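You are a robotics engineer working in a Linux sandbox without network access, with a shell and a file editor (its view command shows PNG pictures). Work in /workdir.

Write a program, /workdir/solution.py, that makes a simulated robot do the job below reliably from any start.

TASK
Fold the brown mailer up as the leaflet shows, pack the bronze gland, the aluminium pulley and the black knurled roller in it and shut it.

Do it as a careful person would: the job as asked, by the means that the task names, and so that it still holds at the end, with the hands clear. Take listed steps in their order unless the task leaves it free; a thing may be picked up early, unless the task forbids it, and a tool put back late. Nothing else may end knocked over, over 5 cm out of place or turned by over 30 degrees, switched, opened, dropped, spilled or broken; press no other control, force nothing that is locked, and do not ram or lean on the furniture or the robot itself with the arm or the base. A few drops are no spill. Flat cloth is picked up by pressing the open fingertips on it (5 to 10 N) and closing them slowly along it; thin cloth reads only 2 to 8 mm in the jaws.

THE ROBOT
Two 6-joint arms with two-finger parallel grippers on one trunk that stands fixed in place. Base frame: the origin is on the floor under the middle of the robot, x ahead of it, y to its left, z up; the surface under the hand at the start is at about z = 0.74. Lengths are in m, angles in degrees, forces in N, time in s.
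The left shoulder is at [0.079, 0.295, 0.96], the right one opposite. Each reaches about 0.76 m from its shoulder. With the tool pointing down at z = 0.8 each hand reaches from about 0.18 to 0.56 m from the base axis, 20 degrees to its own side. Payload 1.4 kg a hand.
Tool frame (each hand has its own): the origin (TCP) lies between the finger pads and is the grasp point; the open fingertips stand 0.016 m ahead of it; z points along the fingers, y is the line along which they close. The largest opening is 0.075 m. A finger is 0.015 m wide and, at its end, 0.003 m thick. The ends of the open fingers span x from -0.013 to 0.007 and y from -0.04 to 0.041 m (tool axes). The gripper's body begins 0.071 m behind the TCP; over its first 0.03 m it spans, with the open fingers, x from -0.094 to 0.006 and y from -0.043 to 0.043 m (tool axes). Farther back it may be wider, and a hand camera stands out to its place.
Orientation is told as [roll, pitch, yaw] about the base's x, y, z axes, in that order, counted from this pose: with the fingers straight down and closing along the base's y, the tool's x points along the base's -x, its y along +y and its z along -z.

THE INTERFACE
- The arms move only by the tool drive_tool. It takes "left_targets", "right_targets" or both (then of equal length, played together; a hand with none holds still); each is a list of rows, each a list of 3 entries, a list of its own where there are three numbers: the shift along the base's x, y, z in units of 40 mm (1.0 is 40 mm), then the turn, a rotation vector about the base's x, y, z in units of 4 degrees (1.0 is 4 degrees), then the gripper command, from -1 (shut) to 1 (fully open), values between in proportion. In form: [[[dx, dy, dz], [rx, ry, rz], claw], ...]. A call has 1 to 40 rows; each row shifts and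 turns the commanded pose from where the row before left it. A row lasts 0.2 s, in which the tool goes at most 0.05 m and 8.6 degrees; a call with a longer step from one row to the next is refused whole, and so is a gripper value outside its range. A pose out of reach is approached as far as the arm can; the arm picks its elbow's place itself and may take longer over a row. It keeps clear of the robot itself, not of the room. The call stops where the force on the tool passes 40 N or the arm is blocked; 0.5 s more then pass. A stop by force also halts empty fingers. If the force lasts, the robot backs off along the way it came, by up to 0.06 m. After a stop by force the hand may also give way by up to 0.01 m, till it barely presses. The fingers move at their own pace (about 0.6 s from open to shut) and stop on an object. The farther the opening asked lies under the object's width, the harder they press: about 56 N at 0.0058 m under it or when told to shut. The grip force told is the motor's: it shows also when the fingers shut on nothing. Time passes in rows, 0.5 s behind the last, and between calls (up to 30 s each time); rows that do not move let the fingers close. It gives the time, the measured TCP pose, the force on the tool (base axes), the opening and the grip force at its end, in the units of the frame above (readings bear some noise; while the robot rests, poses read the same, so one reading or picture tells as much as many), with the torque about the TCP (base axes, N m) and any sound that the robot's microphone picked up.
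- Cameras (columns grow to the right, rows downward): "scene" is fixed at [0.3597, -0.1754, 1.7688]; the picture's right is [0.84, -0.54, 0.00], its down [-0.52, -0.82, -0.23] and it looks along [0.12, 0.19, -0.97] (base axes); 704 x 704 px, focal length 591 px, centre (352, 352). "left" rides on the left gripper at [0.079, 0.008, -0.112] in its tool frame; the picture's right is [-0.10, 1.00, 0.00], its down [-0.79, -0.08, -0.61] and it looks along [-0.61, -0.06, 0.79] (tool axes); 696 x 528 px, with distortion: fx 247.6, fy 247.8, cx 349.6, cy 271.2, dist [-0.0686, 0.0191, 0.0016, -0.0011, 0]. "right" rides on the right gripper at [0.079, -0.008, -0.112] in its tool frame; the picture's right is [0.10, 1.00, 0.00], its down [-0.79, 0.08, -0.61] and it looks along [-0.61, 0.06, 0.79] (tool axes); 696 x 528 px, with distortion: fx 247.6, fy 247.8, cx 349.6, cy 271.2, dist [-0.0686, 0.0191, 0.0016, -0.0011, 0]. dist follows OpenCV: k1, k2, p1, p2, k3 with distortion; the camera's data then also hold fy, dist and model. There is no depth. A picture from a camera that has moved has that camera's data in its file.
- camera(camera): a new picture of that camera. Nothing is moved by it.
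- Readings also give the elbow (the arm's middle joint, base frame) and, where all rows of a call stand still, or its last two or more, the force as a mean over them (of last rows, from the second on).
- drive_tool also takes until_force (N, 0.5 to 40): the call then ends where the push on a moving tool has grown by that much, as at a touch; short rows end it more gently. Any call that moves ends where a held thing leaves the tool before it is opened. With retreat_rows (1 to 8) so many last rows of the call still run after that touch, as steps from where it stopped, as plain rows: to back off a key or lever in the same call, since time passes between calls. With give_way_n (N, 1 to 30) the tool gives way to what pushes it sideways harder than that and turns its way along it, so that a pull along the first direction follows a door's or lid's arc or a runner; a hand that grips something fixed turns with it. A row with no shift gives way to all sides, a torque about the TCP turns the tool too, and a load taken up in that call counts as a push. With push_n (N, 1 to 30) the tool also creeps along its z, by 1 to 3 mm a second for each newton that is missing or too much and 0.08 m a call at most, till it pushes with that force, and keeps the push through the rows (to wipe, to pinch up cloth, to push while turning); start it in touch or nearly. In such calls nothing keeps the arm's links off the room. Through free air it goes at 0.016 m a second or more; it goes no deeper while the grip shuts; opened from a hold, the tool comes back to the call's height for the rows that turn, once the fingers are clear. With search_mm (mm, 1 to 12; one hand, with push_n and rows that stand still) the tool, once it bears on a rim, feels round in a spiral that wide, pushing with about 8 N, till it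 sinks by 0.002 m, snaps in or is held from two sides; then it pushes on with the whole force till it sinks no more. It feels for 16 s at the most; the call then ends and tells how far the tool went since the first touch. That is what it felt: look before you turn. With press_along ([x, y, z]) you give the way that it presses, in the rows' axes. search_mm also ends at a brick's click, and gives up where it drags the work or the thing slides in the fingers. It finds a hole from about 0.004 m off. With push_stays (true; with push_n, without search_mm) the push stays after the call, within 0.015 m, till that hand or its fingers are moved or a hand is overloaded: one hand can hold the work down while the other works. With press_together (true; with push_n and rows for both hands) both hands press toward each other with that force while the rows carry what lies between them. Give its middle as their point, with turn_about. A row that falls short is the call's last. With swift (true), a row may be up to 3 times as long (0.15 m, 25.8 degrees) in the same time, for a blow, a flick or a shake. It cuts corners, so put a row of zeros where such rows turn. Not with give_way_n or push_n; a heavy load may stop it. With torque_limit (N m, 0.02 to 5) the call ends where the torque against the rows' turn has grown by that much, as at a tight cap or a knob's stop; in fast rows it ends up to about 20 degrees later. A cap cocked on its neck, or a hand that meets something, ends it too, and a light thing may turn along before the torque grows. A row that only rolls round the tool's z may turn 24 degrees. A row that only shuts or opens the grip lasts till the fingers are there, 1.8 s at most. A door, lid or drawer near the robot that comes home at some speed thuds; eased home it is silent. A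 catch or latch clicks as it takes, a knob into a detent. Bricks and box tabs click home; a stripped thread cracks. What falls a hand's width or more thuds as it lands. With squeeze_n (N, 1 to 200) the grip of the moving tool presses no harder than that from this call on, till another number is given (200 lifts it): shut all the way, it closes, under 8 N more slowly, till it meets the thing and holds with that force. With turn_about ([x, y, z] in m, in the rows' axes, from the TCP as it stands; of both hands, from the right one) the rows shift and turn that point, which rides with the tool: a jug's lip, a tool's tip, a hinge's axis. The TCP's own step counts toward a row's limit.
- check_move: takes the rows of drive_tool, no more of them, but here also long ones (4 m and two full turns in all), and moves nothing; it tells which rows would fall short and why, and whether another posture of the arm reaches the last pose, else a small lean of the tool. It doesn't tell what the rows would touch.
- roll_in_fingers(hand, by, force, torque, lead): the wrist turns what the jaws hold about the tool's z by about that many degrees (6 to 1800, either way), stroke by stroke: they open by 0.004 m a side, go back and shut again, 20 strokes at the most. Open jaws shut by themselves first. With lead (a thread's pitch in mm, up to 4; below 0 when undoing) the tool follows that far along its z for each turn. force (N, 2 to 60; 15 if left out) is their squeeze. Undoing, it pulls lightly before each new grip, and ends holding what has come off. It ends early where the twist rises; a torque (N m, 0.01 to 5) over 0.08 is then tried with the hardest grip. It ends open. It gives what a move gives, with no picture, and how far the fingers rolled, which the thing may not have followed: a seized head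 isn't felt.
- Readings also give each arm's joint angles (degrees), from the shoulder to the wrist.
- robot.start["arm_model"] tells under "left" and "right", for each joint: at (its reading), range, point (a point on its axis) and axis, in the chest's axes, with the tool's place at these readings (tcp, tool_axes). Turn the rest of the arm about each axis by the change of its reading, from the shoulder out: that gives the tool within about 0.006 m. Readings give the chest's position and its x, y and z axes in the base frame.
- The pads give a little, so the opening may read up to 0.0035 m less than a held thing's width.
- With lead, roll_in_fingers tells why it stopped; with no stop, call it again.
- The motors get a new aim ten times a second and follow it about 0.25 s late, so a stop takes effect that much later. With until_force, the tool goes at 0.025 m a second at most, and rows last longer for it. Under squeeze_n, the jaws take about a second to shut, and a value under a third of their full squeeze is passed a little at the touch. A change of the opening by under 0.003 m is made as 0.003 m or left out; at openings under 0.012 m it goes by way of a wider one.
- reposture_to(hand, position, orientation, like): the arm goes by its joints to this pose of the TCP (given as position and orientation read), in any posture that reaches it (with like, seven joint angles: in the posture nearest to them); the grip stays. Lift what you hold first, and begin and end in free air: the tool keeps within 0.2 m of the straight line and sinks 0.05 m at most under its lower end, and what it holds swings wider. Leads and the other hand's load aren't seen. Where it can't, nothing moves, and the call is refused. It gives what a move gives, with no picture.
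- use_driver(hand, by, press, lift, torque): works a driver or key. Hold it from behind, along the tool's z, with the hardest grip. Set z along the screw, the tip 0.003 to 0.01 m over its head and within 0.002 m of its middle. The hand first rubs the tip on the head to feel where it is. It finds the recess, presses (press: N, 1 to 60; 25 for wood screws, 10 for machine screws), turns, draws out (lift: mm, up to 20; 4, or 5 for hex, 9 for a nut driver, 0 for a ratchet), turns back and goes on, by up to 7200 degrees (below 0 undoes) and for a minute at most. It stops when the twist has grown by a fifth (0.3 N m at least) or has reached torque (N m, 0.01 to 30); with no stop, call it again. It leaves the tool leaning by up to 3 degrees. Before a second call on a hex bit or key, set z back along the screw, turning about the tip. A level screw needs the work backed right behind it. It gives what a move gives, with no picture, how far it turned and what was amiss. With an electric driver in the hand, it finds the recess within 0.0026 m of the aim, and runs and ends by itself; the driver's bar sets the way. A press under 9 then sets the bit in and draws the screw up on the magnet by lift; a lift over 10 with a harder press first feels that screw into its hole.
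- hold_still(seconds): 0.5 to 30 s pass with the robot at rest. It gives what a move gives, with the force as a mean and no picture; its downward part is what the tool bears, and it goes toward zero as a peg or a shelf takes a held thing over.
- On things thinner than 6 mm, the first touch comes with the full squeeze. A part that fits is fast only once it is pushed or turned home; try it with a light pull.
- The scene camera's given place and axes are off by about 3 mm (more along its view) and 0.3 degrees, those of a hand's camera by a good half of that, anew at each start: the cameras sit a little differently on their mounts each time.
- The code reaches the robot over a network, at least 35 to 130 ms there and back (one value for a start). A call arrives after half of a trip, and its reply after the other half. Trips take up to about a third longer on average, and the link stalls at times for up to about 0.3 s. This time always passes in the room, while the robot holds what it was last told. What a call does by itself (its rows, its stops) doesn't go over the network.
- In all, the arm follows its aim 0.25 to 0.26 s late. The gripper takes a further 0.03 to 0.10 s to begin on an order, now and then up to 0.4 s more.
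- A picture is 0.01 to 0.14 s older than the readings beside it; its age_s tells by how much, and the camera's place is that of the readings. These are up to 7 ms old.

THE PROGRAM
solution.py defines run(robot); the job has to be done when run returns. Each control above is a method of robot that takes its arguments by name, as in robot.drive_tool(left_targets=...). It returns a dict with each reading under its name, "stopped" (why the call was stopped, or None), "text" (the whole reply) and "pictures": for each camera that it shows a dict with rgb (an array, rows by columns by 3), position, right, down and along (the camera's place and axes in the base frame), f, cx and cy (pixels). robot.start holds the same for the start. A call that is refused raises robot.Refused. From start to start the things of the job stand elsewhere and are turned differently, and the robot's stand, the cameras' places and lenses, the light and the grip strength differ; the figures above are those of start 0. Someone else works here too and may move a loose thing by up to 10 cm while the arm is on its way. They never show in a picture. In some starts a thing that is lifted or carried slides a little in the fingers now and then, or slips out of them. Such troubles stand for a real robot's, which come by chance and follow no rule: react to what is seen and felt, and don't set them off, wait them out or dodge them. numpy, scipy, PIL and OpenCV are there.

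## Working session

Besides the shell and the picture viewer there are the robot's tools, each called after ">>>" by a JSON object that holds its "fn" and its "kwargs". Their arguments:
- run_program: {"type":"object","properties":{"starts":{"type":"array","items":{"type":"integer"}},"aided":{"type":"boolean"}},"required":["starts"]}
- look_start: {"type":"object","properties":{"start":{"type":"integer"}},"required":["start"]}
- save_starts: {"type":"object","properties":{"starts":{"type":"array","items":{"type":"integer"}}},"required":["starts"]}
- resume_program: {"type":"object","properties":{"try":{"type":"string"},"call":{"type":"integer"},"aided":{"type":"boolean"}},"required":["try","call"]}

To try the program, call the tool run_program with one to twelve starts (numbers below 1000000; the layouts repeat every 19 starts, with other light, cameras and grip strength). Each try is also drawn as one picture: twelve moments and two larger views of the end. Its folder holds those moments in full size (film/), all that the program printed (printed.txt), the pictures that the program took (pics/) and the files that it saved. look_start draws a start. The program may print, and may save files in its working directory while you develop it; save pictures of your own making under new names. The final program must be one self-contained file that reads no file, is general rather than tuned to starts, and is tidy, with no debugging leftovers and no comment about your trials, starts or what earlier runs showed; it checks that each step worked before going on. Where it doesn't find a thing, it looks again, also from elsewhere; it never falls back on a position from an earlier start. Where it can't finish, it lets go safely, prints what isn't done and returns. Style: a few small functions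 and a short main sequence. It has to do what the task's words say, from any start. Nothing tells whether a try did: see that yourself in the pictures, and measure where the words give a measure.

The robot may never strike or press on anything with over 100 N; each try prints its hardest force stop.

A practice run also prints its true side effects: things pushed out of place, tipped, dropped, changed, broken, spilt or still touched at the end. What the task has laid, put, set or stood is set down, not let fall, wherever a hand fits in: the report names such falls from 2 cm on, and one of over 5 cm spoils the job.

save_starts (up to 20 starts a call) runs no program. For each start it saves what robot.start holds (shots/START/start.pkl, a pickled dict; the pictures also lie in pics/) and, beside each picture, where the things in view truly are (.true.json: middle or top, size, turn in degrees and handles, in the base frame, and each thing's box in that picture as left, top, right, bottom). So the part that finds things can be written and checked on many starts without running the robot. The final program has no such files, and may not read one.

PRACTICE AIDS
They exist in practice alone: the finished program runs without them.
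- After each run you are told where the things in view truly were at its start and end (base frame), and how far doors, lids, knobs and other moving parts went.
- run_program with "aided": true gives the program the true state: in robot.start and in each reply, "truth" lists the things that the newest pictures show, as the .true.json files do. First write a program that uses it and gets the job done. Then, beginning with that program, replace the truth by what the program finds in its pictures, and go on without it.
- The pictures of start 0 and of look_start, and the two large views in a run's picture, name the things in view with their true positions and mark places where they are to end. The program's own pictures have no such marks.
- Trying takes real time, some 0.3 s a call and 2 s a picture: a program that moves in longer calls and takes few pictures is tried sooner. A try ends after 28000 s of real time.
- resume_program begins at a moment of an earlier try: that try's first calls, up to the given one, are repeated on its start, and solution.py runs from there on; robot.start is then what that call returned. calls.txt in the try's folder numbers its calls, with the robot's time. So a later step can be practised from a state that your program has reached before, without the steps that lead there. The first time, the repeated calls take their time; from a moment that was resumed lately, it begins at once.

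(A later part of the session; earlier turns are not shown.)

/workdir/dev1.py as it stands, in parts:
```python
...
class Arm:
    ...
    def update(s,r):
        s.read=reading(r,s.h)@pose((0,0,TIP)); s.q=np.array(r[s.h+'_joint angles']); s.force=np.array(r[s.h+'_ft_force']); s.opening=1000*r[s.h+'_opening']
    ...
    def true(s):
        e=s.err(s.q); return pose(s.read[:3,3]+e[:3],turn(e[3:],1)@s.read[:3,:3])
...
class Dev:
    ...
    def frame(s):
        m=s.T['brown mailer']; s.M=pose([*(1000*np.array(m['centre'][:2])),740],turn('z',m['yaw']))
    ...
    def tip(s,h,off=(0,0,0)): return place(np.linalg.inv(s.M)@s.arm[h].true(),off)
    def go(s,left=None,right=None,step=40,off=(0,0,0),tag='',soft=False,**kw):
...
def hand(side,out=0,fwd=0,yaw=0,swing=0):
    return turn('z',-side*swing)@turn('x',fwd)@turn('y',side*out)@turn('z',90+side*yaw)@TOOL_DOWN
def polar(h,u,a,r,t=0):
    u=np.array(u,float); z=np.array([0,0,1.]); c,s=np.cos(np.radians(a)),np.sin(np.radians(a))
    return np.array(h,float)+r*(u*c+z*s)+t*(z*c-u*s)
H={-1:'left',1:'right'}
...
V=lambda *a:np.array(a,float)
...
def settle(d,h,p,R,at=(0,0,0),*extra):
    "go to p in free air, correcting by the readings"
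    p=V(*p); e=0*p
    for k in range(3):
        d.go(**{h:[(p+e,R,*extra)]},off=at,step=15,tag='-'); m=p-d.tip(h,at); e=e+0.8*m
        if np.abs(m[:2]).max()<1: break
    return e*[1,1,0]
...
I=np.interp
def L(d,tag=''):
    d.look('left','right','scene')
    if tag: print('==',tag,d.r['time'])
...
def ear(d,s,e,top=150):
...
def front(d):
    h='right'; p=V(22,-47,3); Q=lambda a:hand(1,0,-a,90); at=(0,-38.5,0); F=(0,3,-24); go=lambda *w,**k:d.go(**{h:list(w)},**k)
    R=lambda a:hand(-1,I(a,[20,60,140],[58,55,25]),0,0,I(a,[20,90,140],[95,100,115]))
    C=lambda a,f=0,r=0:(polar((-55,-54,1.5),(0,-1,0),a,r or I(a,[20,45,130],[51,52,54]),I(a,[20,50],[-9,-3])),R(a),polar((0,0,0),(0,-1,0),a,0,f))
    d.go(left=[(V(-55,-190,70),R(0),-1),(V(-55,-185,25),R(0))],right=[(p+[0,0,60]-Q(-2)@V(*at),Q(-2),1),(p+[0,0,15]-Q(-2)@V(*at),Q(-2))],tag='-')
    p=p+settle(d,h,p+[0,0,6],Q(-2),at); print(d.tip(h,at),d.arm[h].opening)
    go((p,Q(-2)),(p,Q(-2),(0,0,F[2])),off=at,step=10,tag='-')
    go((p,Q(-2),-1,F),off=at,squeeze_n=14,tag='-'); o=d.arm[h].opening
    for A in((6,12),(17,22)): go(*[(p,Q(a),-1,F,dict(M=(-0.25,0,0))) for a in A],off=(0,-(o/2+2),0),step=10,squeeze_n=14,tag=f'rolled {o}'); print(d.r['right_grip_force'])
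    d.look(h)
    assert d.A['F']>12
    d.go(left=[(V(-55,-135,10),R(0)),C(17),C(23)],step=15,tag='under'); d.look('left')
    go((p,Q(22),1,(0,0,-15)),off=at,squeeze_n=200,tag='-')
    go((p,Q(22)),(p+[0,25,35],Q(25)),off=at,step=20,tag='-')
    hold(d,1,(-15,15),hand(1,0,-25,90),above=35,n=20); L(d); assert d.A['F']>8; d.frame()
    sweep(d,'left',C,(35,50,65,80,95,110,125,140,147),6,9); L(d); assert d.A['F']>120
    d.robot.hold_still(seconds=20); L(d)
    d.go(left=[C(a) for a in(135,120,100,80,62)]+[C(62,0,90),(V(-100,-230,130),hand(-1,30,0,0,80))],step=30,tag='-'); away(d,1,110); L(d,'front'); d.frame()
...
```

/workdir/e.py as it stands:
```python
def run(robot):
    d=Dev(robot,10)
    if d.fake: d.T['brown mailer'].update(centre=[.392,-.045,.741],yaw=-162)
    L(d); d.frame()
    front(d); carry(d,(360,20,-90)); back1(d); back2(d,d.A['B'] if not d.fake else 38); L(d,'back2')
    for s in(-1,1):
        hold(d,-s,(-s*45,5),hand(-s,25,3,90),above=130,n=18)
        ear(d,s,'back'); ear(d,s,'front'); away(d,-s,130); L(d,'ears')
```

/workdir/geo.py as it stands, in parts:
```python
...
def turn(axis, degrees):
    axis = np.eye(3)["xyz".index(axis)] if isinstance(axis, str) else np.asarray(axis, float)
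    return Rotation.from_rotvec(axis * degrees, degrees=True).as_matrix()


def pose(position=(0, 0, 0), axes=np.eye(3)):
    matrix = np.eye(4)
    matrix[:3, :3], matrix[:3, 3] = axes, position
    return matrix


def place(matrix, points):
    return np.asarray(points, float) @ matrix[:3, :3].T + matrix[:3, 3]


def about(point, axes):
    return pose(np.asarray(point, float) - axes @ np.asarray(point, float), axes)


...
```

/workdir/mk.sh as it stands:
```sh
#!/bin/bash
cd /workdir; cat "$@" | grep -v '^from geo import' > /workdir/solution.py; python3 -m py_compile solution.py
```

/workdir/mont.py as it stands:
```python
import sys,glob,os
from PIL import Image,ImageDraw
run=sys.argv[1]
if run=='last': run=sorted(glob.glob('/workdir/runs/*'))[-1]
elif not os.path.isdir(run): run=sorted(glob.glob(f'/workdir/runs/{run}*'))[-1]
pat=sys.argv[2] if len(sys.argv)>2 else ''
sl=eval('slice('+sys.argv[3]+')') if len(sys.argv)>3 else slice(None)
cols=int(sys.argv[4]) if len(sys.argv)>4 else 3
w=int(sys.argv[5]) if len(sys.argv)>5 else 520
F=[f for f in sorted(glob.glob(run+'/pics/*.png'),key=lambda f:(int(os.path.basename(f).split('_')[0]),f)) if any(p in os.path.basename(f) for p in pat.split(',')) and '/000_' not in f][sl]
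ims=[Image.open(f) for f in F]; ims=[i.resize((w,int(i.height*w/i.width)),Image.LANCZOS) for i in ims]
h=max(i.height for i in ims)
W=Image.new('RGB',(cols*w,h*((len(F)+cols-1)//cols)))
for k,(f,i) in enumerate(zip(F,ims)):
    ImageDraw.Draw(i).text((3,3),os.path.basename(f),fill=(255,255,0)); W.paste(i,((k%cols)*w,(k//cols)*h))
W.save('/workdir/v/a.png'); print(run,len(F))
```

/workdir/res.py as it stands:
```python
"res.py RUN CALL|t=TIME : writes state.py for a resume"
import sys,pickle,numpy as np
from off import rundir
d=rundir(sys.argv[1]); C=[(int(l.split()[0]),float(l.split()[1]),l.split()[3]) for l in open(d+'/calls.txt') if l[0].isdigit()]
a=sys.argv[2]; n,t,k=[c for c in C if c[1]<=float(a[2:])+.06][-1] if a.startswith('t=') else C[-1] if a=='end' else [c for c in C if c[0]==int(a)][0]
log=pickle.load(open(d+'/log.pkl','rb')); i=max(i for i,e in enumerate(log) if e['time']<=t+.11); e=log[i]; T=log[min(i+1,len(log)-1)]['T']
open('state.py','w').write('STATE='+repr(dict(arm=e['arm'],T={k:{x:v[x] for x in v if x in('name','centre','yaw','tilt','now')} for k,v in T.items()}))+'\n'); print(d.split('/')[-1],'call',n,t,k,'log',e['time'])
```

View /workdir/start0/pics/000_scene.png

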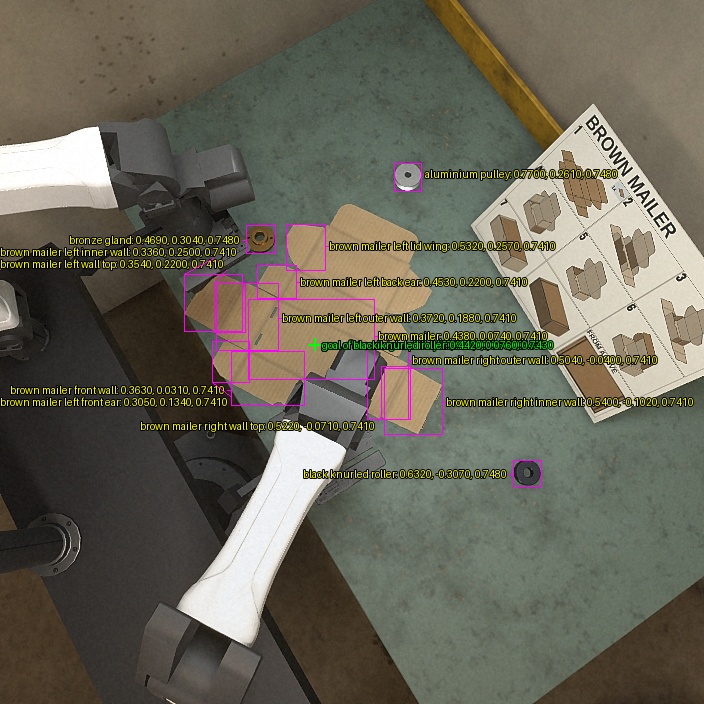

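```bash
cd /workdir; sed -i "s/assert d.A\['F'\]>120/assert d.fake or d.A['F']>120/" dev1.py; ./mk.sh geo.py fit0.py cal.py dev1.py state.py e.py; python3 dry.py 10; cut -c1-300 state.py
```

```text
dry ok 68 calls 146 s
STATE={'arm': {'left': ([[0.00961315865830041, 0.9789062188578015, 0.20408381087712957, 478.3843516208139], [0.9437486491664787, 0.05857896438109428, -0.3254335448728123, 66.5420484238141], [-0.33052393918906486, 0.19573226513163364, -0.9232782928290815, 807.83829475983], [0.0, 0.0, 0.0, 1.0]], -1.0call 3 e.py:[5, -38, -43]  hands=6@7/8 f0--f4+
```

>>> {"fn": "resume_program", "kwargs": {"try": "045_start10", "call": 37, "aided": true}}

```text
start 10: the program ran to its end; ended at 261 s after 154 calls; force stops 0; side effects: none; picture: runs/047_start10/film.png
truly, at the start (base frame, m): brown mailer middle [0.371, 0.037, 0.741], turned -101.0 degrees; bronze gland middle [0.336, 0.265, 0.748], turned -47.0 degrees; brown mailer inside top [0.375, 0.036, 0.743], turned -101.0 degrees; aluminium pulley middle [0.535, 0.243, 0.748], turned -148.0 degrees; black knurled roller middle [0.556, -0.235, 0.748], turned 101.0 degrees; brown mailer right outer wall middle [0.346, -0.092, 0.741], turned to -0.0 degrees (shut 90.0, open 0.0); brown mailer left front ear middle [0.31, 0.17, 0.741], turned to -0.0 degrees (shut 90.0, open 0.0); brown mailer right wall top middle [0.339, -0.128, 0.741], turned to 0.0 degrees (shut 90.0, open 0.0); brown mailer left outer wall middle [0.397, 0.166, 0.741], turned to -0.0 degrees (shut 90.0, open 0.0); brown mailer left wall top middle [0.404, 0.201, 0.741], turned to 0.0 degrees (shut 90.0, open 0.0); brown mailer right front ear middle [0.265, -0.064, 0.741], turned to -0.0 degrees (shut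 90.0, open 0.0); brown mailer right inner wall middle [0.333, -0.163, 0.741], turned to 0.0 degrees (shut 90.0, open 0.0); brown mailer left inner wall middle [0.41, 0.236, 0.741], turned to 0.0 degrees (shut 90.0, open 0.0); brown mailer right back ear middle [0.433, -0.096, 0.741], turned to 0.0 degrees (shut 90.0, open 0.0); brown mailer left back ear middle [0.478, 0.137, 0.741], turned to 0.0 degrees (shut 90.0, open 0.0); brown mailer front wall middle [0.286, 0.053, 0.741], turned to 0.0 degrees (shut 90.0, open 0.0)
truly, at the end (base frame, m): brown mailer middle [0.377, 0.033, 0.741], turned -95.0 degrees; bronze gland middle [0.351, 0.442, 0.748], turned -15.0 degrees; brown mailer inside top [0.38, 0.032, 0.743], turned -95.0 degrees; aluminium pulley middle [0.453, 0.438, 0.748], turned -122.0 degrees; black knurled roller middle [0.386, -0.437, 0.748], turned 72.0 degrees; brown mailer right front ear middle [0.31, -0.081, 0.773], turned to 3.6 degrees (shut 90.0, open 0.0); brown mailer right wall top middle [0.362, -0.135, 0.742], turned to 1.2 degrees (shut 90.0, open 0.0); brown mailer right inner wall middle [0.359, -0.17, 0.743], turned to 0.3 degrees (shut 90.0, open 0.0); brown mailer left front ear middle [0.331, 0.156, 0.773], turned to 3.2 degrees (shut 90.0, open 0.0); brown mailer right outer wall middle [0.365, -0.098, 0.742], turned to 0.0 degrees (shut 90.0, open 0.0); brown mailer left back ear middle [0.433, 0.13, 0.78], turned to 72.1 degrees (shut 90.0, open 0.0); brown mailer right back ear middle [0.415, -0.072, 0.78], turned to 74.9 degrees (shut 90.0, open 0.0); brown mailer left lid wing middle [0.492, 0.134, 0.848], turned to 1.4 degrees (shut 90.0, open 0.0); brown mailer left outer wall middle [0.388, 0.164, 0.742], turned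 to 0.6 degrees (shut 90.0, open 0.0); brown mailer left wall top middle [0.391, 0.2, 0.742], turned to 1.1 degrees (shut 90.0, open 0.0); brown mailer front wall middle [0.319, 0.038, 0.774], turned to 83.3 degrees (shut 90.0, open 0.0)
truly, parts that move: brown mailer right outer wall turns from 90 (shut) to 0 (open) degrees: -0 at the start, -1.4 to 2.2 on the way, 0 at the end; brown mailer left front ear turns from 90 (shut) to 0 (open) degrees: -0 at the start, -10 to 15.1 on the way, 3.2 at the end; brown mailer right wall top turns from 90 (shut) to 0 (open) degrees: 0 at the start, -0.3 to 1.3 on the way, 1.2 at the end; brown mailer left outer wall turns from 90 (shut) to 0 (open) degrees: -0 at the start, -2.6 to 0.6 on the way, 0.6 at the end; brown mailer left wall top turns from 90 (shut) to 0 (open) degrees: 0 at the start, 0 to 1.9 on the way, 1.1 at the end; brown mailer right front ear turns from 90 (shut) to 0 (open) degrees: -0 at the start, -10 to 15.8 on the way, 3.6 at the end; brown mailer right inner wall turns from 90 (shut) to 0 (open) degrees: 0 at the start, 0 to 0.3 on the way, 0.3 at the end; brown mailer left inner wall turns from 90 (shut) to 0 (open) degrees: 0 at the start, 0 to 0.1 on the way, 0.1 at the end
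nt 113.0
grip r [ 25.6 -58.3  42.8] F[-1.8  0.6 -0.3] o27
carried r [ 68.4 -64.1  40. ] F[-1.3 -0.3  0.7] o3
  LOOK [  2. -85.] -91.0 tilt 0 F=83
== carried 122.4
at [365.  33. -91.]
[109.8  48.7   7.7] 69.4
  SEEN extra [-0.7 -1.5 -2.2] [-0.2 -0.4  0.4] 167 179
rolled 69.0 r [107.2  38.3  -1.8] F[-2.2  5.1 24.2] o65
  LOOK [ 0. -1.] -91.0 tilt 0 B=22 rbe=8
under l [-63.6 236.2  28.4] F[ 0.1  0.3 -0.5] o0
  LOOK [ 0. -1.] -91.0 tilt 0 B=21 F=83 rbe=8
  LOOK [ 2. -4.] -92.0 tilt 1 B=9 F=83 Lid=2 rbe=1
hold r [ 57.8 -12.8   5.5] F[ 2.  -0.5 20.2] o0
  LOOK [ 2. -3.] -93.0 tilt 0 B=11 F=83 Lid=3 rbe=1
 l [-68.3  69.6 179.1] F[-0.6  4.6  0.3] o0
  LOOK [-0.  1.] -93.0 tilt 0 B=82 F=83 Lid=10 rbe=1
  LOOK [-0.  1.] -93.0 tilt 0 B=34 F=83 rbe=1
== back1 154.9
hold r [189.8  -2.   -0.5] F[ 1.8  0.4 20.8] o0
 l [-50.7   1.5  55.8] F[-0.9  2.   3.4] o0
  LOOK [ 0. -1.] -93.0 tilt 0 B=137 F=83 lbe=-3 Lid=3 rbe=-3
  LOOK [ 0. -1.] -93.0 tilt 0 B=79 lbe=-1 Lid=1 rbe=-1
  LOOK [ 0. -0.] -93.0 tilt 0 B=79 lbe=-1 Lid=1 rbe=-1
== back2 196.8
hold r [48.9  1.8  4.6] F[ 0.7 -0.3 19.1] o0
 l [-109.1   29.1   38.7] F[-1.1  0.8 -0.9] o0
  LOOK [ 0. -0.] -93.0 tilt 0 B=82 F=83 lbe=69 llw=2 rbe=-1
 l [-63.8  36.9  39.4] F[-1.3  0.3 -0.5] o0
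  LOOK [ 0. -0.] -93.0 tilt 0 B=64 F=83 lbe=139 llw=2 rbe=-1
  LOOK [ 0. -0.] -93.0 tilt 0 B=64 F=83 lbe=72 llw=2 rbe=-1
 l [-118.6  -45.9   30.7] F[-1.6 -3.6 -0.1] o0
  LOOK [-0.  1.] -93.0 tilt 0 B=64 F=103 lbe=72 lfe=15 low=-1 lwt=1 rbe=-1
 l [-74.3 -51.   28.1] F[-2.1  0.1  2. ] o0
  LOOK [-0.  1.] -93.0 tilt 1 B=64 F=108 lbe=72 lfe=14 low=-3 lwt=2 rbe=-1
  LOOK [-2.  9.] -98.0 tilt 0 B=64 F=83 lbe=72 lfe=3 lwt=1 rbe=-1
  LOOK [-2.  9.] -98.0 tilt 0 F=83 lbe=72 lfe=3 lwt=1 rbe=-1
== ears 229.2
hold l [-49.2   2.6   4.2] F[-1.7 -2.3 21.7] o0
 r [110.3  40.8  39.7] F[ 2.9  2.4 -0.3] o0
  LOOK [-2.  9.] -98.0 tilt 0 B=83 F=83 lbe=72 lfe=3 lwt=1 rbe=59
 r [65.4 44.3 37.6] F[ 0.4 -1.1  0.9] o0
  LOOK [-2.  9.] -98.0 tilt 0 B=63 F=83 lbe=72 lfe=3 lwt=1 rbe=146
  LOOK [-2.  9.] -98.0 tilt 0 B=63 F=83 lbe=72 lfe=3 lwt=1 rbe=75
 r [128.3 -44.6  25.2] F[ 6.  -3.8  1.5] o0
  LOOK [-2.  9.] -98.0 tilt 0 B=63 F=102 lbe=72 lfe=3 lwt=1 rbe=75 rfe=16 row=-1
 r [ 79.4 -50.3  27. ] F[ 3.2 -2.3  1.5] o0
  LOOK [-4. 11.] -97.0 tilt 0 B=63 F=103 lbe=72 lfe=3 lwt=1 rbe=75 rfe=15 row=-1 rwt=1
  LOOK [-3. 14.] -95.0 tilt 0 B=63 F=83 lbe=72 lfe=3 lwt=1 rbe=75 rfe=4 rwt=1
  LOOK [-3. 15.] -95.0 tilt 0 F=83 lbe=72 lfe=3 llw=1 lwt=1 rbe=75 rfe=4 rwt=1
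== ears 260.7
```

```bash
cd /workdir; head -30 runs/047_start10/printed.txt; python3 mont.py 047 left,right,scene -30,-18 4 400
```

```text
  LOOK [0. 0.] -162.0 tilt 0 
[ 21.2 -46.1  10.3] 74.7
rolled 73.3 r [ 23.  -43.    0.8] F[-1.3 -2.3 24.7] o72
14.0
rolled 73.3 r [ 24.4 -41.8   0.1] F[-0.6 -2.  24.7] o72
10.8
  LOOK [0. 0.] -162.0 tilt 0 F=25
under l [ -54.  -104.3   11.9] F[-0.3 -1.  -0.9] o0
  LOOK [0. 0.] -162.0 tilt 0 F=25
hold r [-12.7  20.    0.4] F[ 1.9  2.1 21.8] o0
  LOOK [1. 3.] -163.0 tilt 0 F=16
  sw35 -11 [-2.1  0.5 -0.3] f3.9  sw50 2 [-1.6  0.4 -0.4] f4.2  sw65 6 [-0.9 -1.8  3.2] f5.4  sw80 1 [-0.6 -0.6  2.2] f5.6  sw95 -5 [ 1.6 -0.  -2.6] f4.5  sw110 -1 [ 0.3 -0.9 -3.2] f4.2  sw125 -1 [-0.1 -1.2 -2. ] f3.9  sw140 4 [-0.3 -0.8 -0.7] f4.7  sw147 7 [-0.5 -0.3 -0.2] f6.2
  LOOK [0. 0.] -163.0 tilt 0 F=139 lfe=-8 rfe=-8
  LOOK [0. 0.] -163.0 tilt 0 F=140 lfe=-10 rfe=-10
  LOOK [0. 0.] -163.0 tilt 0 F=83
== front 113.0
grip r [ 25.6 -58.3  42.8] F[-1.8  0.6 -0.3] o27
carried r [ 68.4 -64.1  40. ] F[-1.3 -0.3  0.7] o3
  LOOK [  2. -85.] -91.0 tilt 0 F=83
== carried 122.4
at [365.  33. -91.]
[109.8  48.7   7.7] 69.4
  SEEN extra [-0.7 -1.5 -2.2] [-0.2 -0.4  0.4] 167 179
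rolled 69.0 r [107.2  38.3  -1.8] F[-2.2  5.1 24.2] o65
  LOOK [ 0. -1.] -91.0 tilt 0 B=22 rbe=8
under l [-63.6 236.2  28.4] F[ 0.1  0.3 -0.5] o0
  LOOK [ 0. -1.] -91.0 tilt 0 B=21 F=83 rbe=8
  LOOK [ 2. -4.] -92.0 tilt 1 B=9 F=83 Lid=2 rbe=1
hold r [ 57.8 -12.8   5.5] F[ 2.  -0.5 20.2] o0
  LOOK [ 2. -3.] -93.0 tilt 0 B=11 F=83 Lid=3 rbe=1
/workdir/runs/047_start10 12
```

View /workdir/runs/047_start10/film.png

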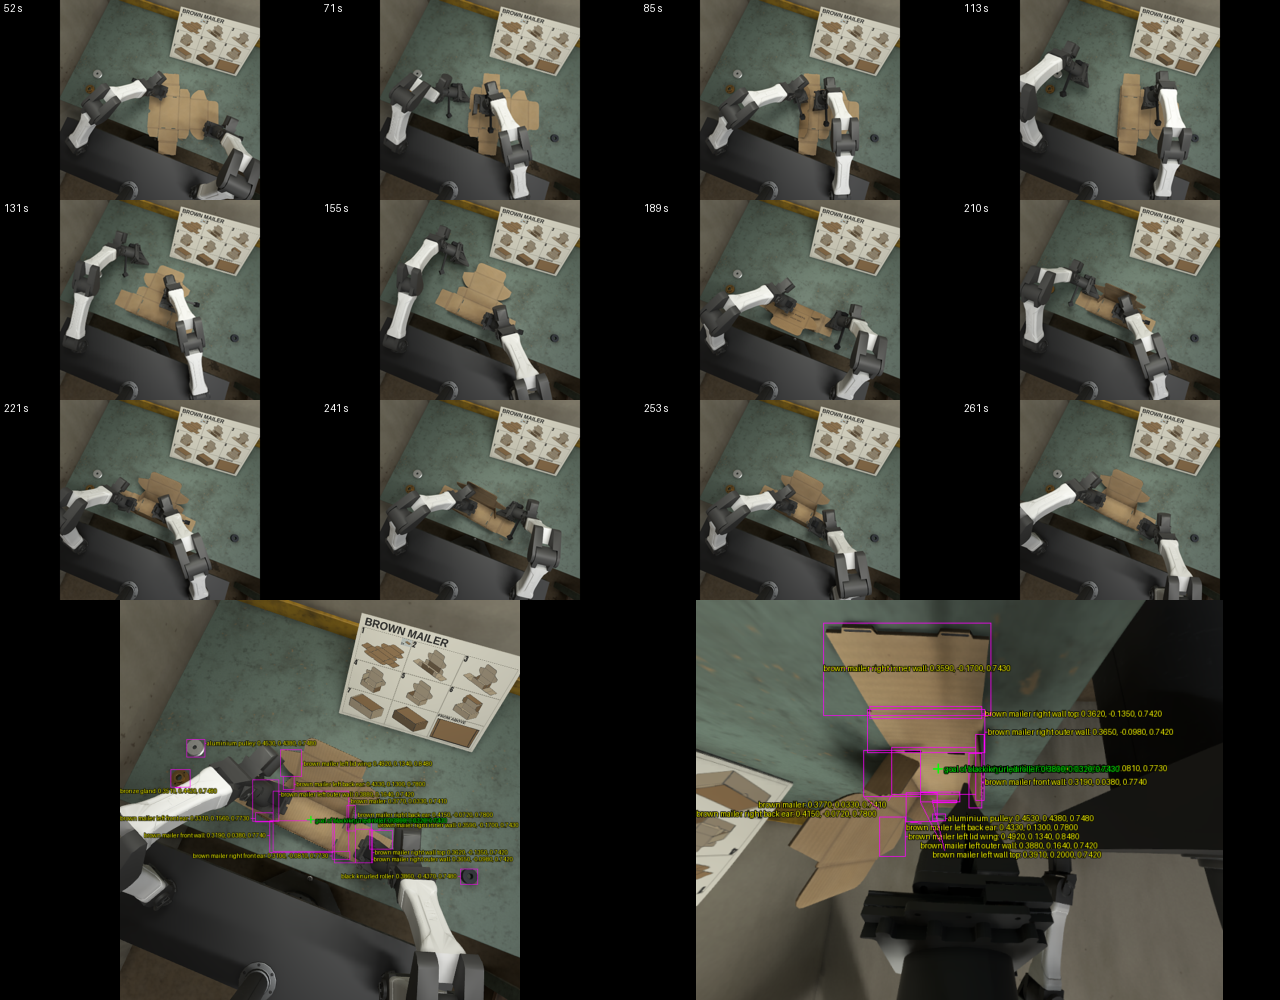

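```bash
cd /workdir
cat >> dev1.py <<'E'
def wall_pose(s,a,X=40,out=45,r=42): return polar((s*X,-54,1.5),(0,-1,0),a,r),hand(s,out,90-a,90)
def grip_front(d,s,a=82):
    h=H[s]; p,R=wall_pose(s,d.A['F'] if not d.fake else 83); go=lambda *w,**k:d.go(**{h:list(w)},**k)
    go((p+[0,0,80],R,-0.1),(p+[0,0,40],R),step=30,tag='-'); e=settle(d,h,p,R); go((p+e,R,-1),squeeze_n=20,tag='grip'); go((*wall_pose(s,a),(0,0,-4)),step=10,tag='-')
def free_front(d,s):
    h=H[s]; T=np.linalg.inv(d.M)@d.arm[h].true(); p,R=T[:3,3],T[:3,:3]
    d.go(**{h:[(p,R)]},tag='-'); d.go(**{h:[(p,R,-0.3)]},squeeze_n=200,tag='-'); d.go(**{h:[(p+[0,0,45],R),(p+[s*90,0,90],R)]},step=25,tag='-')
def nudge(d,s,to=105):
    h=H[s]; R=lambda a:hand(s,62,0,0,I(a,[45,100],[15,-5])); C=lambda a,X=60:(polar((s*X,54,1.5),(0,1,0),a,150,-6),R(a))
    d.go(**{h:[(V(s*200,100,140),R(50),-1),C(48,180),C(48)]+[C(a) for a in range(60,to+1,15)]},step=25,tag='nudged'); L(d)
    d.go(**{h:[C(a) for a in(90,75,62)]+[C(62,180)]},step=15,tag='-'); L(d)
def chain_up(d,s):
    h,g=H[s],H[-s]; p,Q=wall_pose(-s,86); T=pose((0,0,10))@about((0,54,0),turn('x',-12)@turn('y',-3*s))
    R=lambda a:hand(s,I(a,[20,50,90],[58,52,25]),I(a,[20,60],[0,20]),0)
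    C=lambda a:(polar((s*98.3,-10,1.5),(s,0,0),a,118,I(a,[20,50],[-9,-3])),R(a))
    d.go(**{g:[(place(T,p),T[:3,:3]@Q)],h:[(V(s*250,-10,120),R(0),-1)]},step=25,tag='lifted')
    d.go(**{h:[(V(s*262,-10,50),R(0)),(V(s*255,-10,12),R(0)),(V(s*220,-10,12),R(0))]},step=15,tag='under'); L(d)
    d.go(**{g:[(p,Q),(p,Q,(0,0,-4))],h:[C(17),C(22)]},step=8,tag='set'); L(d); d.frame()
    d.go(**{h:[C(a) for a in(35,50,65,80,90)]},step=15,tag='up'); L(d,'up')
def roll(d,s):
    h=H[s]
    def W(f,o=None,Y=-8,F=0):
        lean=I(f,[0,90,120,160],[25,20,10,0]); A=polar((s*I(f,[0,90,180],[98,96,92]),Y,68),(s,0,0),90+f,48,-2)
        if o is None: o=np.clip((I(f,[90,130,180],[110,103,100])-s*A[0])/np.cos(np.radians(lean)),4,74)
        return A,hand(s,lean,20,0),o/37.5-1,polar((0,0,0),(s,0,0),90+f,0,F+1e-3),dict(at=(0,s*o/2,0))
    d.go(**{h:[W(0,o) for o in(10,20,30,40,50,60,70)]},step=10,tag='-')
    for A in((15,30,45),(60,75,90),(105,120,135),(150,165)):
        d.go(**{h:[W(f,72 if f<70 else None,F=2.5*(f<120)) for f in A]},step=8,tag=f'roll {A[-1]}'); L(d)
    p,R=V(s*95,-8,20),hand(s,0,20,0)
    d.go(**{h:[(p,R,-1)]*3},squeeze_n=15,tag='squeeze'); L(d)
    d.go(**{h:[(p,R,-1)]*3},squeeze_n=30,tag='squeeze'); L(d)
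    d.go(**{h:[(p,R,-0.2)]},squeeze_n=200,tag='-'); L(d)
    d.go(**{h:[(p-80*R[:,2],R),(p-100*R[:,2]+[s*80,0,0],hand(s,25,20,0))]},step=20,tag='-'); L(d,'rolled')
E
cat > e.py <<'E'
def run(robot):
    d=Dev(robot,10)
    if d.fake: d.T['brown mailer'].update(centre=[.377,.033,.741],yaw=-95)
    L(d); d.frame()
    d.go(right=[(V(200,-30,120),hand(1,40,0,90))],tag='-')
    grip_front(d,-1); ear(d,1,'front'); d.frame()
    nudge(d,1); d.frame(); chain_up(d,1); roll(d,1)
    free_front(d,-1); L(d,'end')
E
python3 res.py 047 end; ./mk.sh geo.py fit0.py cal.py dev1.py state.py e.py; python3 dry.py 10
```

```text
047_start10 call 191 261.2 camera log 260.7
dry ok 27 calls 57 s
```

>>> {"fn": "resume_program", "kwargs": {"try": "047_start10", "call": 191, "aided": true}}

```text
start 10: the program ran to its end; ended at 313 s after 60 calls; force stops 0; side effects: parts mailer front is still touched; parts mailer right side is still touched; parts mailer right inner is still touched; picture: runs/048_start10/film.png
truly, at the start (base frame, m): brown mailer middle [0.371, 0.037, 0.741], turned -101.0 degrees; bronze gland middle [0.336, 0.265, 0.748], turned -47.0 degrees; brown mailer inside top [0.375, 0.036, 0.743], turned -101.0 degrees; aluminium pulley middle [0.535, 0.243, 0.748], turned -148.0 degrees; black knurled roller middle [0.556, -0.235, 0.748], turned 101.0 degrees; brown mailer right outer wall middle [0.346, -0.092, 0.741], turned to -0.0 degrees (shut 90.0, open 0.0); brown mailer left front ear middle [0.31, 0.17, 0.741], turned to -0.0 degrees (shut 90.0, open 0.0); brown mailer right wall top middle [0.339, -0.128, 0.741], turned to 0.0 degrees (shut 90.0, open 0.0); brown mailer left outer wall middle [0.397, 0.166, 0.741], turned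 to -0.0 degrees (shut 90.0, open 0.0); brown mailer left wall top middle [0.404, 0.201, 0.741], turned to 0.0 degrees (shut 90.0, open 0.0); brown mailer right front ear middle [0.265, -0.064, 0.741], turned to -0.0 degrees (shut 90.0, open 0.0); brown mailer right inner wall middle [0.333, -0.163, 0.741], turned to 0.0 degrees (shut 90.0, open 0.0); brown mailer left inner wall middle [0.41, 0.236, 0.741], turned to 0.0 degrees (shut 90.0, open 0.0); brown mailer right back ear middle [0.433, -0.096, 0.741], turned to 0.0 degrees (shut 90.0, open 0.0); brown mailer left back ear middle [0.478, 0.137, 0.741], turned to 0.0 degrees (shut 90.0, open 0.0); brown mailer front wall middle [0.286, 0.053, 0.741], turned to 0.0 degrees (shut 90.0, open 0.0)
truly, at the end (base frame, m): brown mailer middle [0.377, 0.038, 0.742], turned -93.0 degrees; bronze gland middle [0.351, 0.442, 0.748], turned -15.0 degrees; brown mailer inside top [0.381, 0.038, 0.743], turned -93.0 degrees; aluminium pulley middle [0.453, 0.438, 0.748], turned -122.0 degrees; black knurled roller middle [0.386, -0.437, 0.748], turned 72.0 degrees; brown mailer right inner wall middle [0.374, -0.043, 0.783], turned to 111.1 degrees (shut 90.0, open 0.0); brown mailer right outer wall middle [0.373, -0.061, 0.775], turned to 89.4 degrees (shut 90.0, open 0.0); brown mailer right wall top middle [0.373, -0.059, 0.81], turned to 44.7 degrees (shut 90.0, open 0.0); brown mailer right front ear middle [0.341, -0.056, 0.775], turned to 89.4 degrees (shut 90.0, open 0.0); brown mailer right back ear middle [0.414, -0.059, 0.779], turned to 89.3 degrees (shut 90.0, open 0.0); brown mailer front wall middle [0.321, 0.04, 0.774], turned to 86.0 degrees (shut 90.0, open 0.0); brown mailer left front ear middle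 [0.328, 0.159, 0.773], turned to 3.1 degrees (shut 90.0, open 0.0); brown mailer left outer wall middle [0.383, 0.169, 0.742], turned to 0.7 degrees (shut 90.0, open 0.0); brown mailer left back ear middle [0.424, 0.138, 0.778], turned to 72.1 degrees (shut 90.0, open 0.0); brown mailer back wall middle [0.441, 0.035, 0.773], turned to 72.5 degrees (shut 90.0, open 0.0); brown mailer right lid wing middle [0.461, -0.078, 0.855], turned to 0.2 degrees (shut 90.0, open 0.0)
truly, parts that move: brown mailer right outer wall turns from 90 (shut) to 0 (open) degrees: -0 at the start, -1.4 to 90.4 on the way, 89.4 at the end; brown mailer left front ear turns from 90 (shut) to 0 (open) degrees: -0 at the start, -10 to 15.1 on the way, 3.1 at the end; brown mailer right wall top turns from 90 (shut) to 0 (open) degrees: 0 at the start, -0.3 to 62.5 on the way, 44.7 at the end; brown mailer left outer wall turns from 90 (shut) to 0 (open) degrees: -0 at the start, -2.6 to 2.7 on the way, 0.7 at the end; brown mailer left wall top turns from 90 (shut) to 0 (open) degrees: 0 at the start, 0 to 1.9 on the way, 1.1 at the end; brown mailer right front ear turns from 90 (shut) to 0 (open) degrees: -0 at the start, -10 to 141.5 on the way, 89.4 at the end; brown mailer right inner wall turns from 90 (shut) to 0 (open) degrees: 0 at the start, 0 to 111.1 on the way, 111.1 at the end; brown mailer left inner wall turns from 90 (shut) to 0 (open) degrees: 0 at the start, 0 to 0.1 on the way, 0.1 at the end
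  LOOK [0. 0.] -95.0 tilt 0 F=83 lbe=72 lfe=3 llw=1 lwt=1 rbe=75 rfe=4 rwt=1
grip l [-39.4 -61.4  40.8] F[ 0.5 -0.4  0.2] o16
 r [110.8 -28.8  32.3] F[ 2.4 -2.3  1.1] o0
  LOOK [-2. -1.] -93.0 tilt 0 B=64 F=83 lbe=72 lfe=3 lwt=1 rbe=75 rfe=74 rwt=1
 r [ 68.5 -30.2  33.8] F[0.3 1.5 0. ] o0
  LOOK [-2. -1.] -93.0 tilt 0 B=64 F=83 lbe=72 lfe=3 lwt=1 rbe=75 rfe=141 rwt=1
  LOOK [-2. -1.] -94.0 tilt 0 B=64 F=82 lbe=72 lfe=3 lwt=1 rbe=75 rfe=73 rwt=1
nudged r [ 61.5  28.3 149.3] F[-0.7  2.9  0.1] o0
  LOOK [ 0. -1.] -94.0 tilt 9 B=93 F=92 lbe=72 lfe=3 llw=1 lwt=1 Lid=5 rbe=75 rfe=73
  LOOK [ 0. -1.] -94.0 tilt 0 B=79 F=83 lbe=72 lfe=3 llw=1 lwt=1 Lid=1 rbe=75 rfe=73
lifted l [-44.4 -47.8  70.8] F[-0.8 -1.2  0. ] o3 r [249.3  -8.8 119.1] F[-0.7 -0.9  1. ] o0
under r [222.6 -11.2  10.7] F[-1.1 -0.5  0.9] o0
  LOOK [-0.  1.] -93.0 tilt 17 B=74 F=81 lbe=72 lfe=3 low=3 lwt=1 Lid=1 rbe=75 rfe=73 rwt=1
set l [-43.6 -58.2  37.8] F[-0.5  2.1  1.4] o3 r [213.2 -11.1  34.9] F[ 0.7  1.1 -1.9] o0
  LOOK [-2.  2.] -93.0 tilt 0 B=74 F=86 lbe=72 lfe=3 lwt=1 Lid=1 rbe=75 rfe=73 riw=6 row=14 rwt=7
up r [108.6 -11.1 117.1] F[ 2.5 -2.1  0.4] o0
  LOOK [-0.  0.] -93.0 tilt 0 B=72 F=86 lbe=72 lfe=3 lwt=1 rbe=86 rfe=88 riw=6 row=80 rwt=9
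== up 300.8
roll 45 r [99.5 -5.1 90.7] F[ 2.1 -1.1  2.1] o70
  LOOK [-0.  0.] -93.0 tilt 0 B=72 F=86 lbe=72 lfe=3 rbe=92 rfe=90 riw=14 row=90 rwt=33
roll 90 r [85.9 -6.3 58. ] F[1.  1.5 3.2] o67
  LOOK [-0.  0.] -93.0 tilt 0 B=72 F=86 lbe=72 lfe=3 rbe=98 rfe=90 riw=38 row=90 rwt=62
roll 135 r [78.2 -3.6 39.8] F[ 1.4 -1.5  2.6] o44
  LOOK [-0.  0.] -93.0 tilt 0 B=72 F=86 lbe=72 lfe=3 rbe=90 rfe=89 riw=77 row=88 rwt=57
  STOP stopped in row 2 (right hand): the held thing left the tool; the commanded pose is no of 2
  LOOK [-1. -0.] -93.0 tilt 0 B=72 F=86 lbe=72 lfe=3 rbe=89 rfe=89 riw=111 row=89 rwt=45
```

```bash
cd /workdir; tail -5 runs/048_start10/calls.txt; python3 mont.py 048 left,right,scene -12,None 3 520
```

```text
247 310.4 s camera
248 312.2 s drive_tool
249 312.3 s camera
250 312.4 s camera
251 312.5 s camera
/workdir/runs/048_start10 12
```

View /workdir/v/a.png

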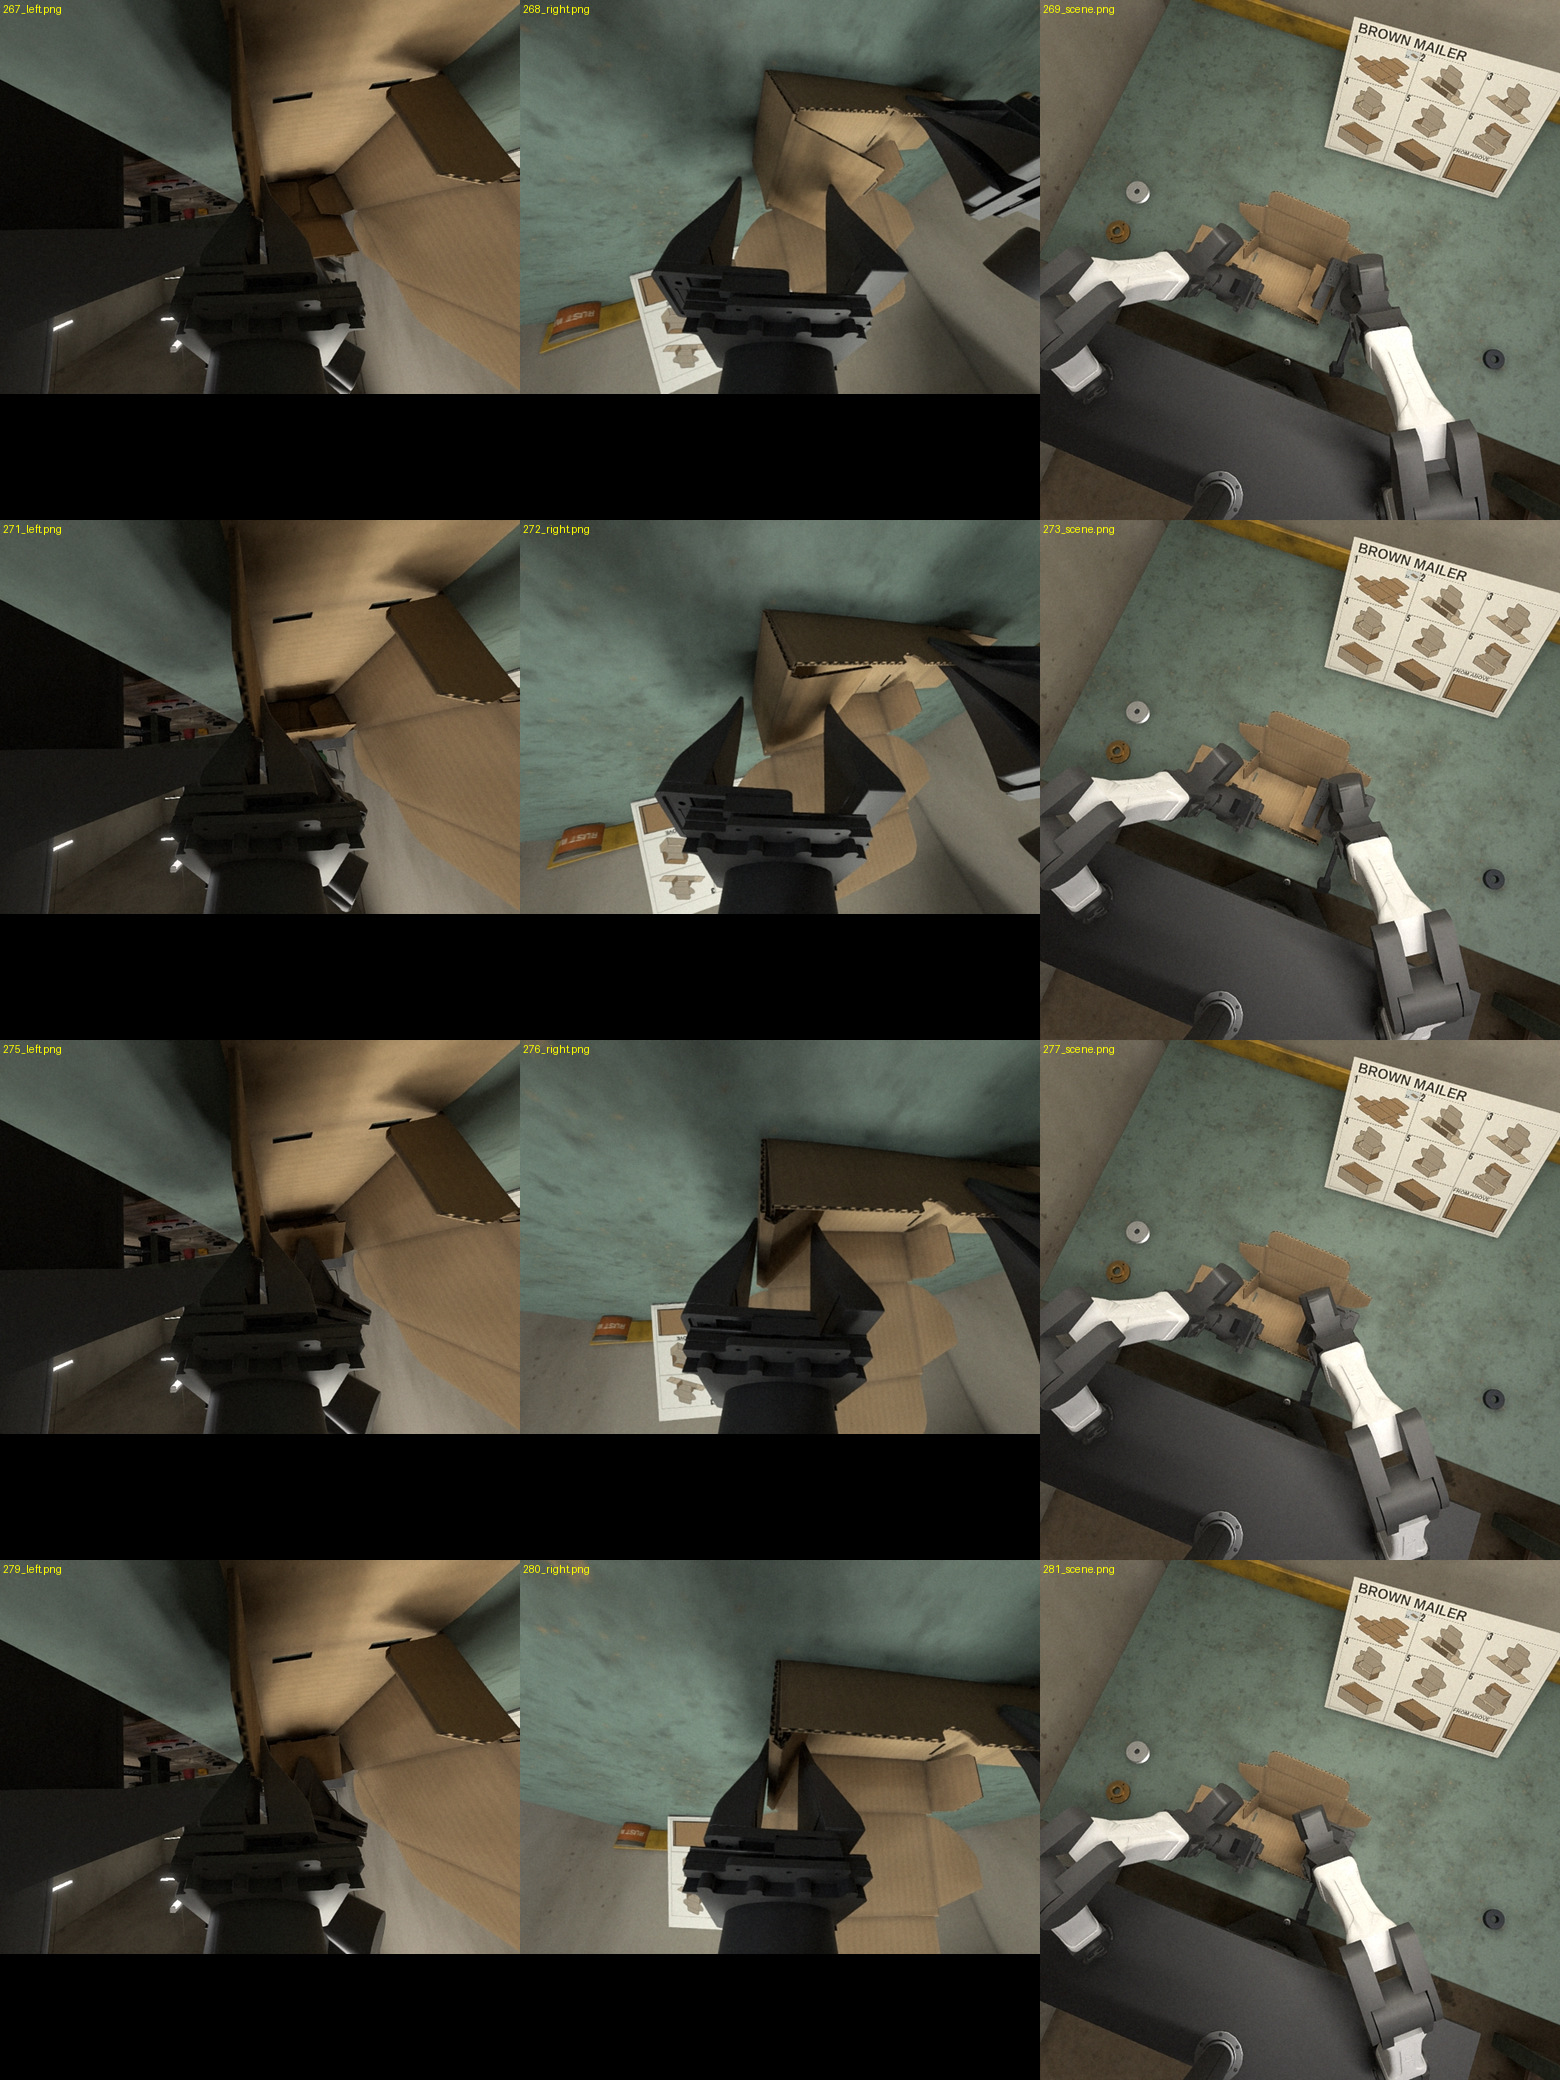

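```bash
cd /workdir; cat > e.py <<'E'
def run(robot):
    d=Dev(robot,10); s=1; h='right'
    if d.fake: d.T['brown mailer'].update(centre=[.377,.033,.741],yaw=-95)
    L(d); d.frame(); d.arm[h].cmd=d.arm[h].read.copy(); print(d.tip(h),d.arm[h].opening)
    p,R=V(s*95,-8,20),hand(s,0,20,0)
    for n in(8,15,30,56):
        for k in range(2):
            d.go(**{h:[(p,R,-1)]*3},squeeze_n=n,tag=f'squeeze {n}',soft=True); print(d.r['stopped'],d.r['right_grip_force'])
            if not d.r['stopped']: break
        L(d)
    d.go(**{h:[(p,R,-0.2)]},squeeze_n=200,tag='-'); L(d)
    d.go(**{h:[(p-80*R[:,2],R),(p-100*R[:,2]+[s*80,0,0],hand(s,25,20,0))]},step=20,tag='-'); L(d,'rolled')
E
python3 res.py 048 end; ./mk.sh geo.py fit0.py cal.py dev1.py state.py e.py; python3 dry.py 10
```

```text
048_start10 call 251 312.5 camera log 310.1
dry ok 6 calls 9 s
```

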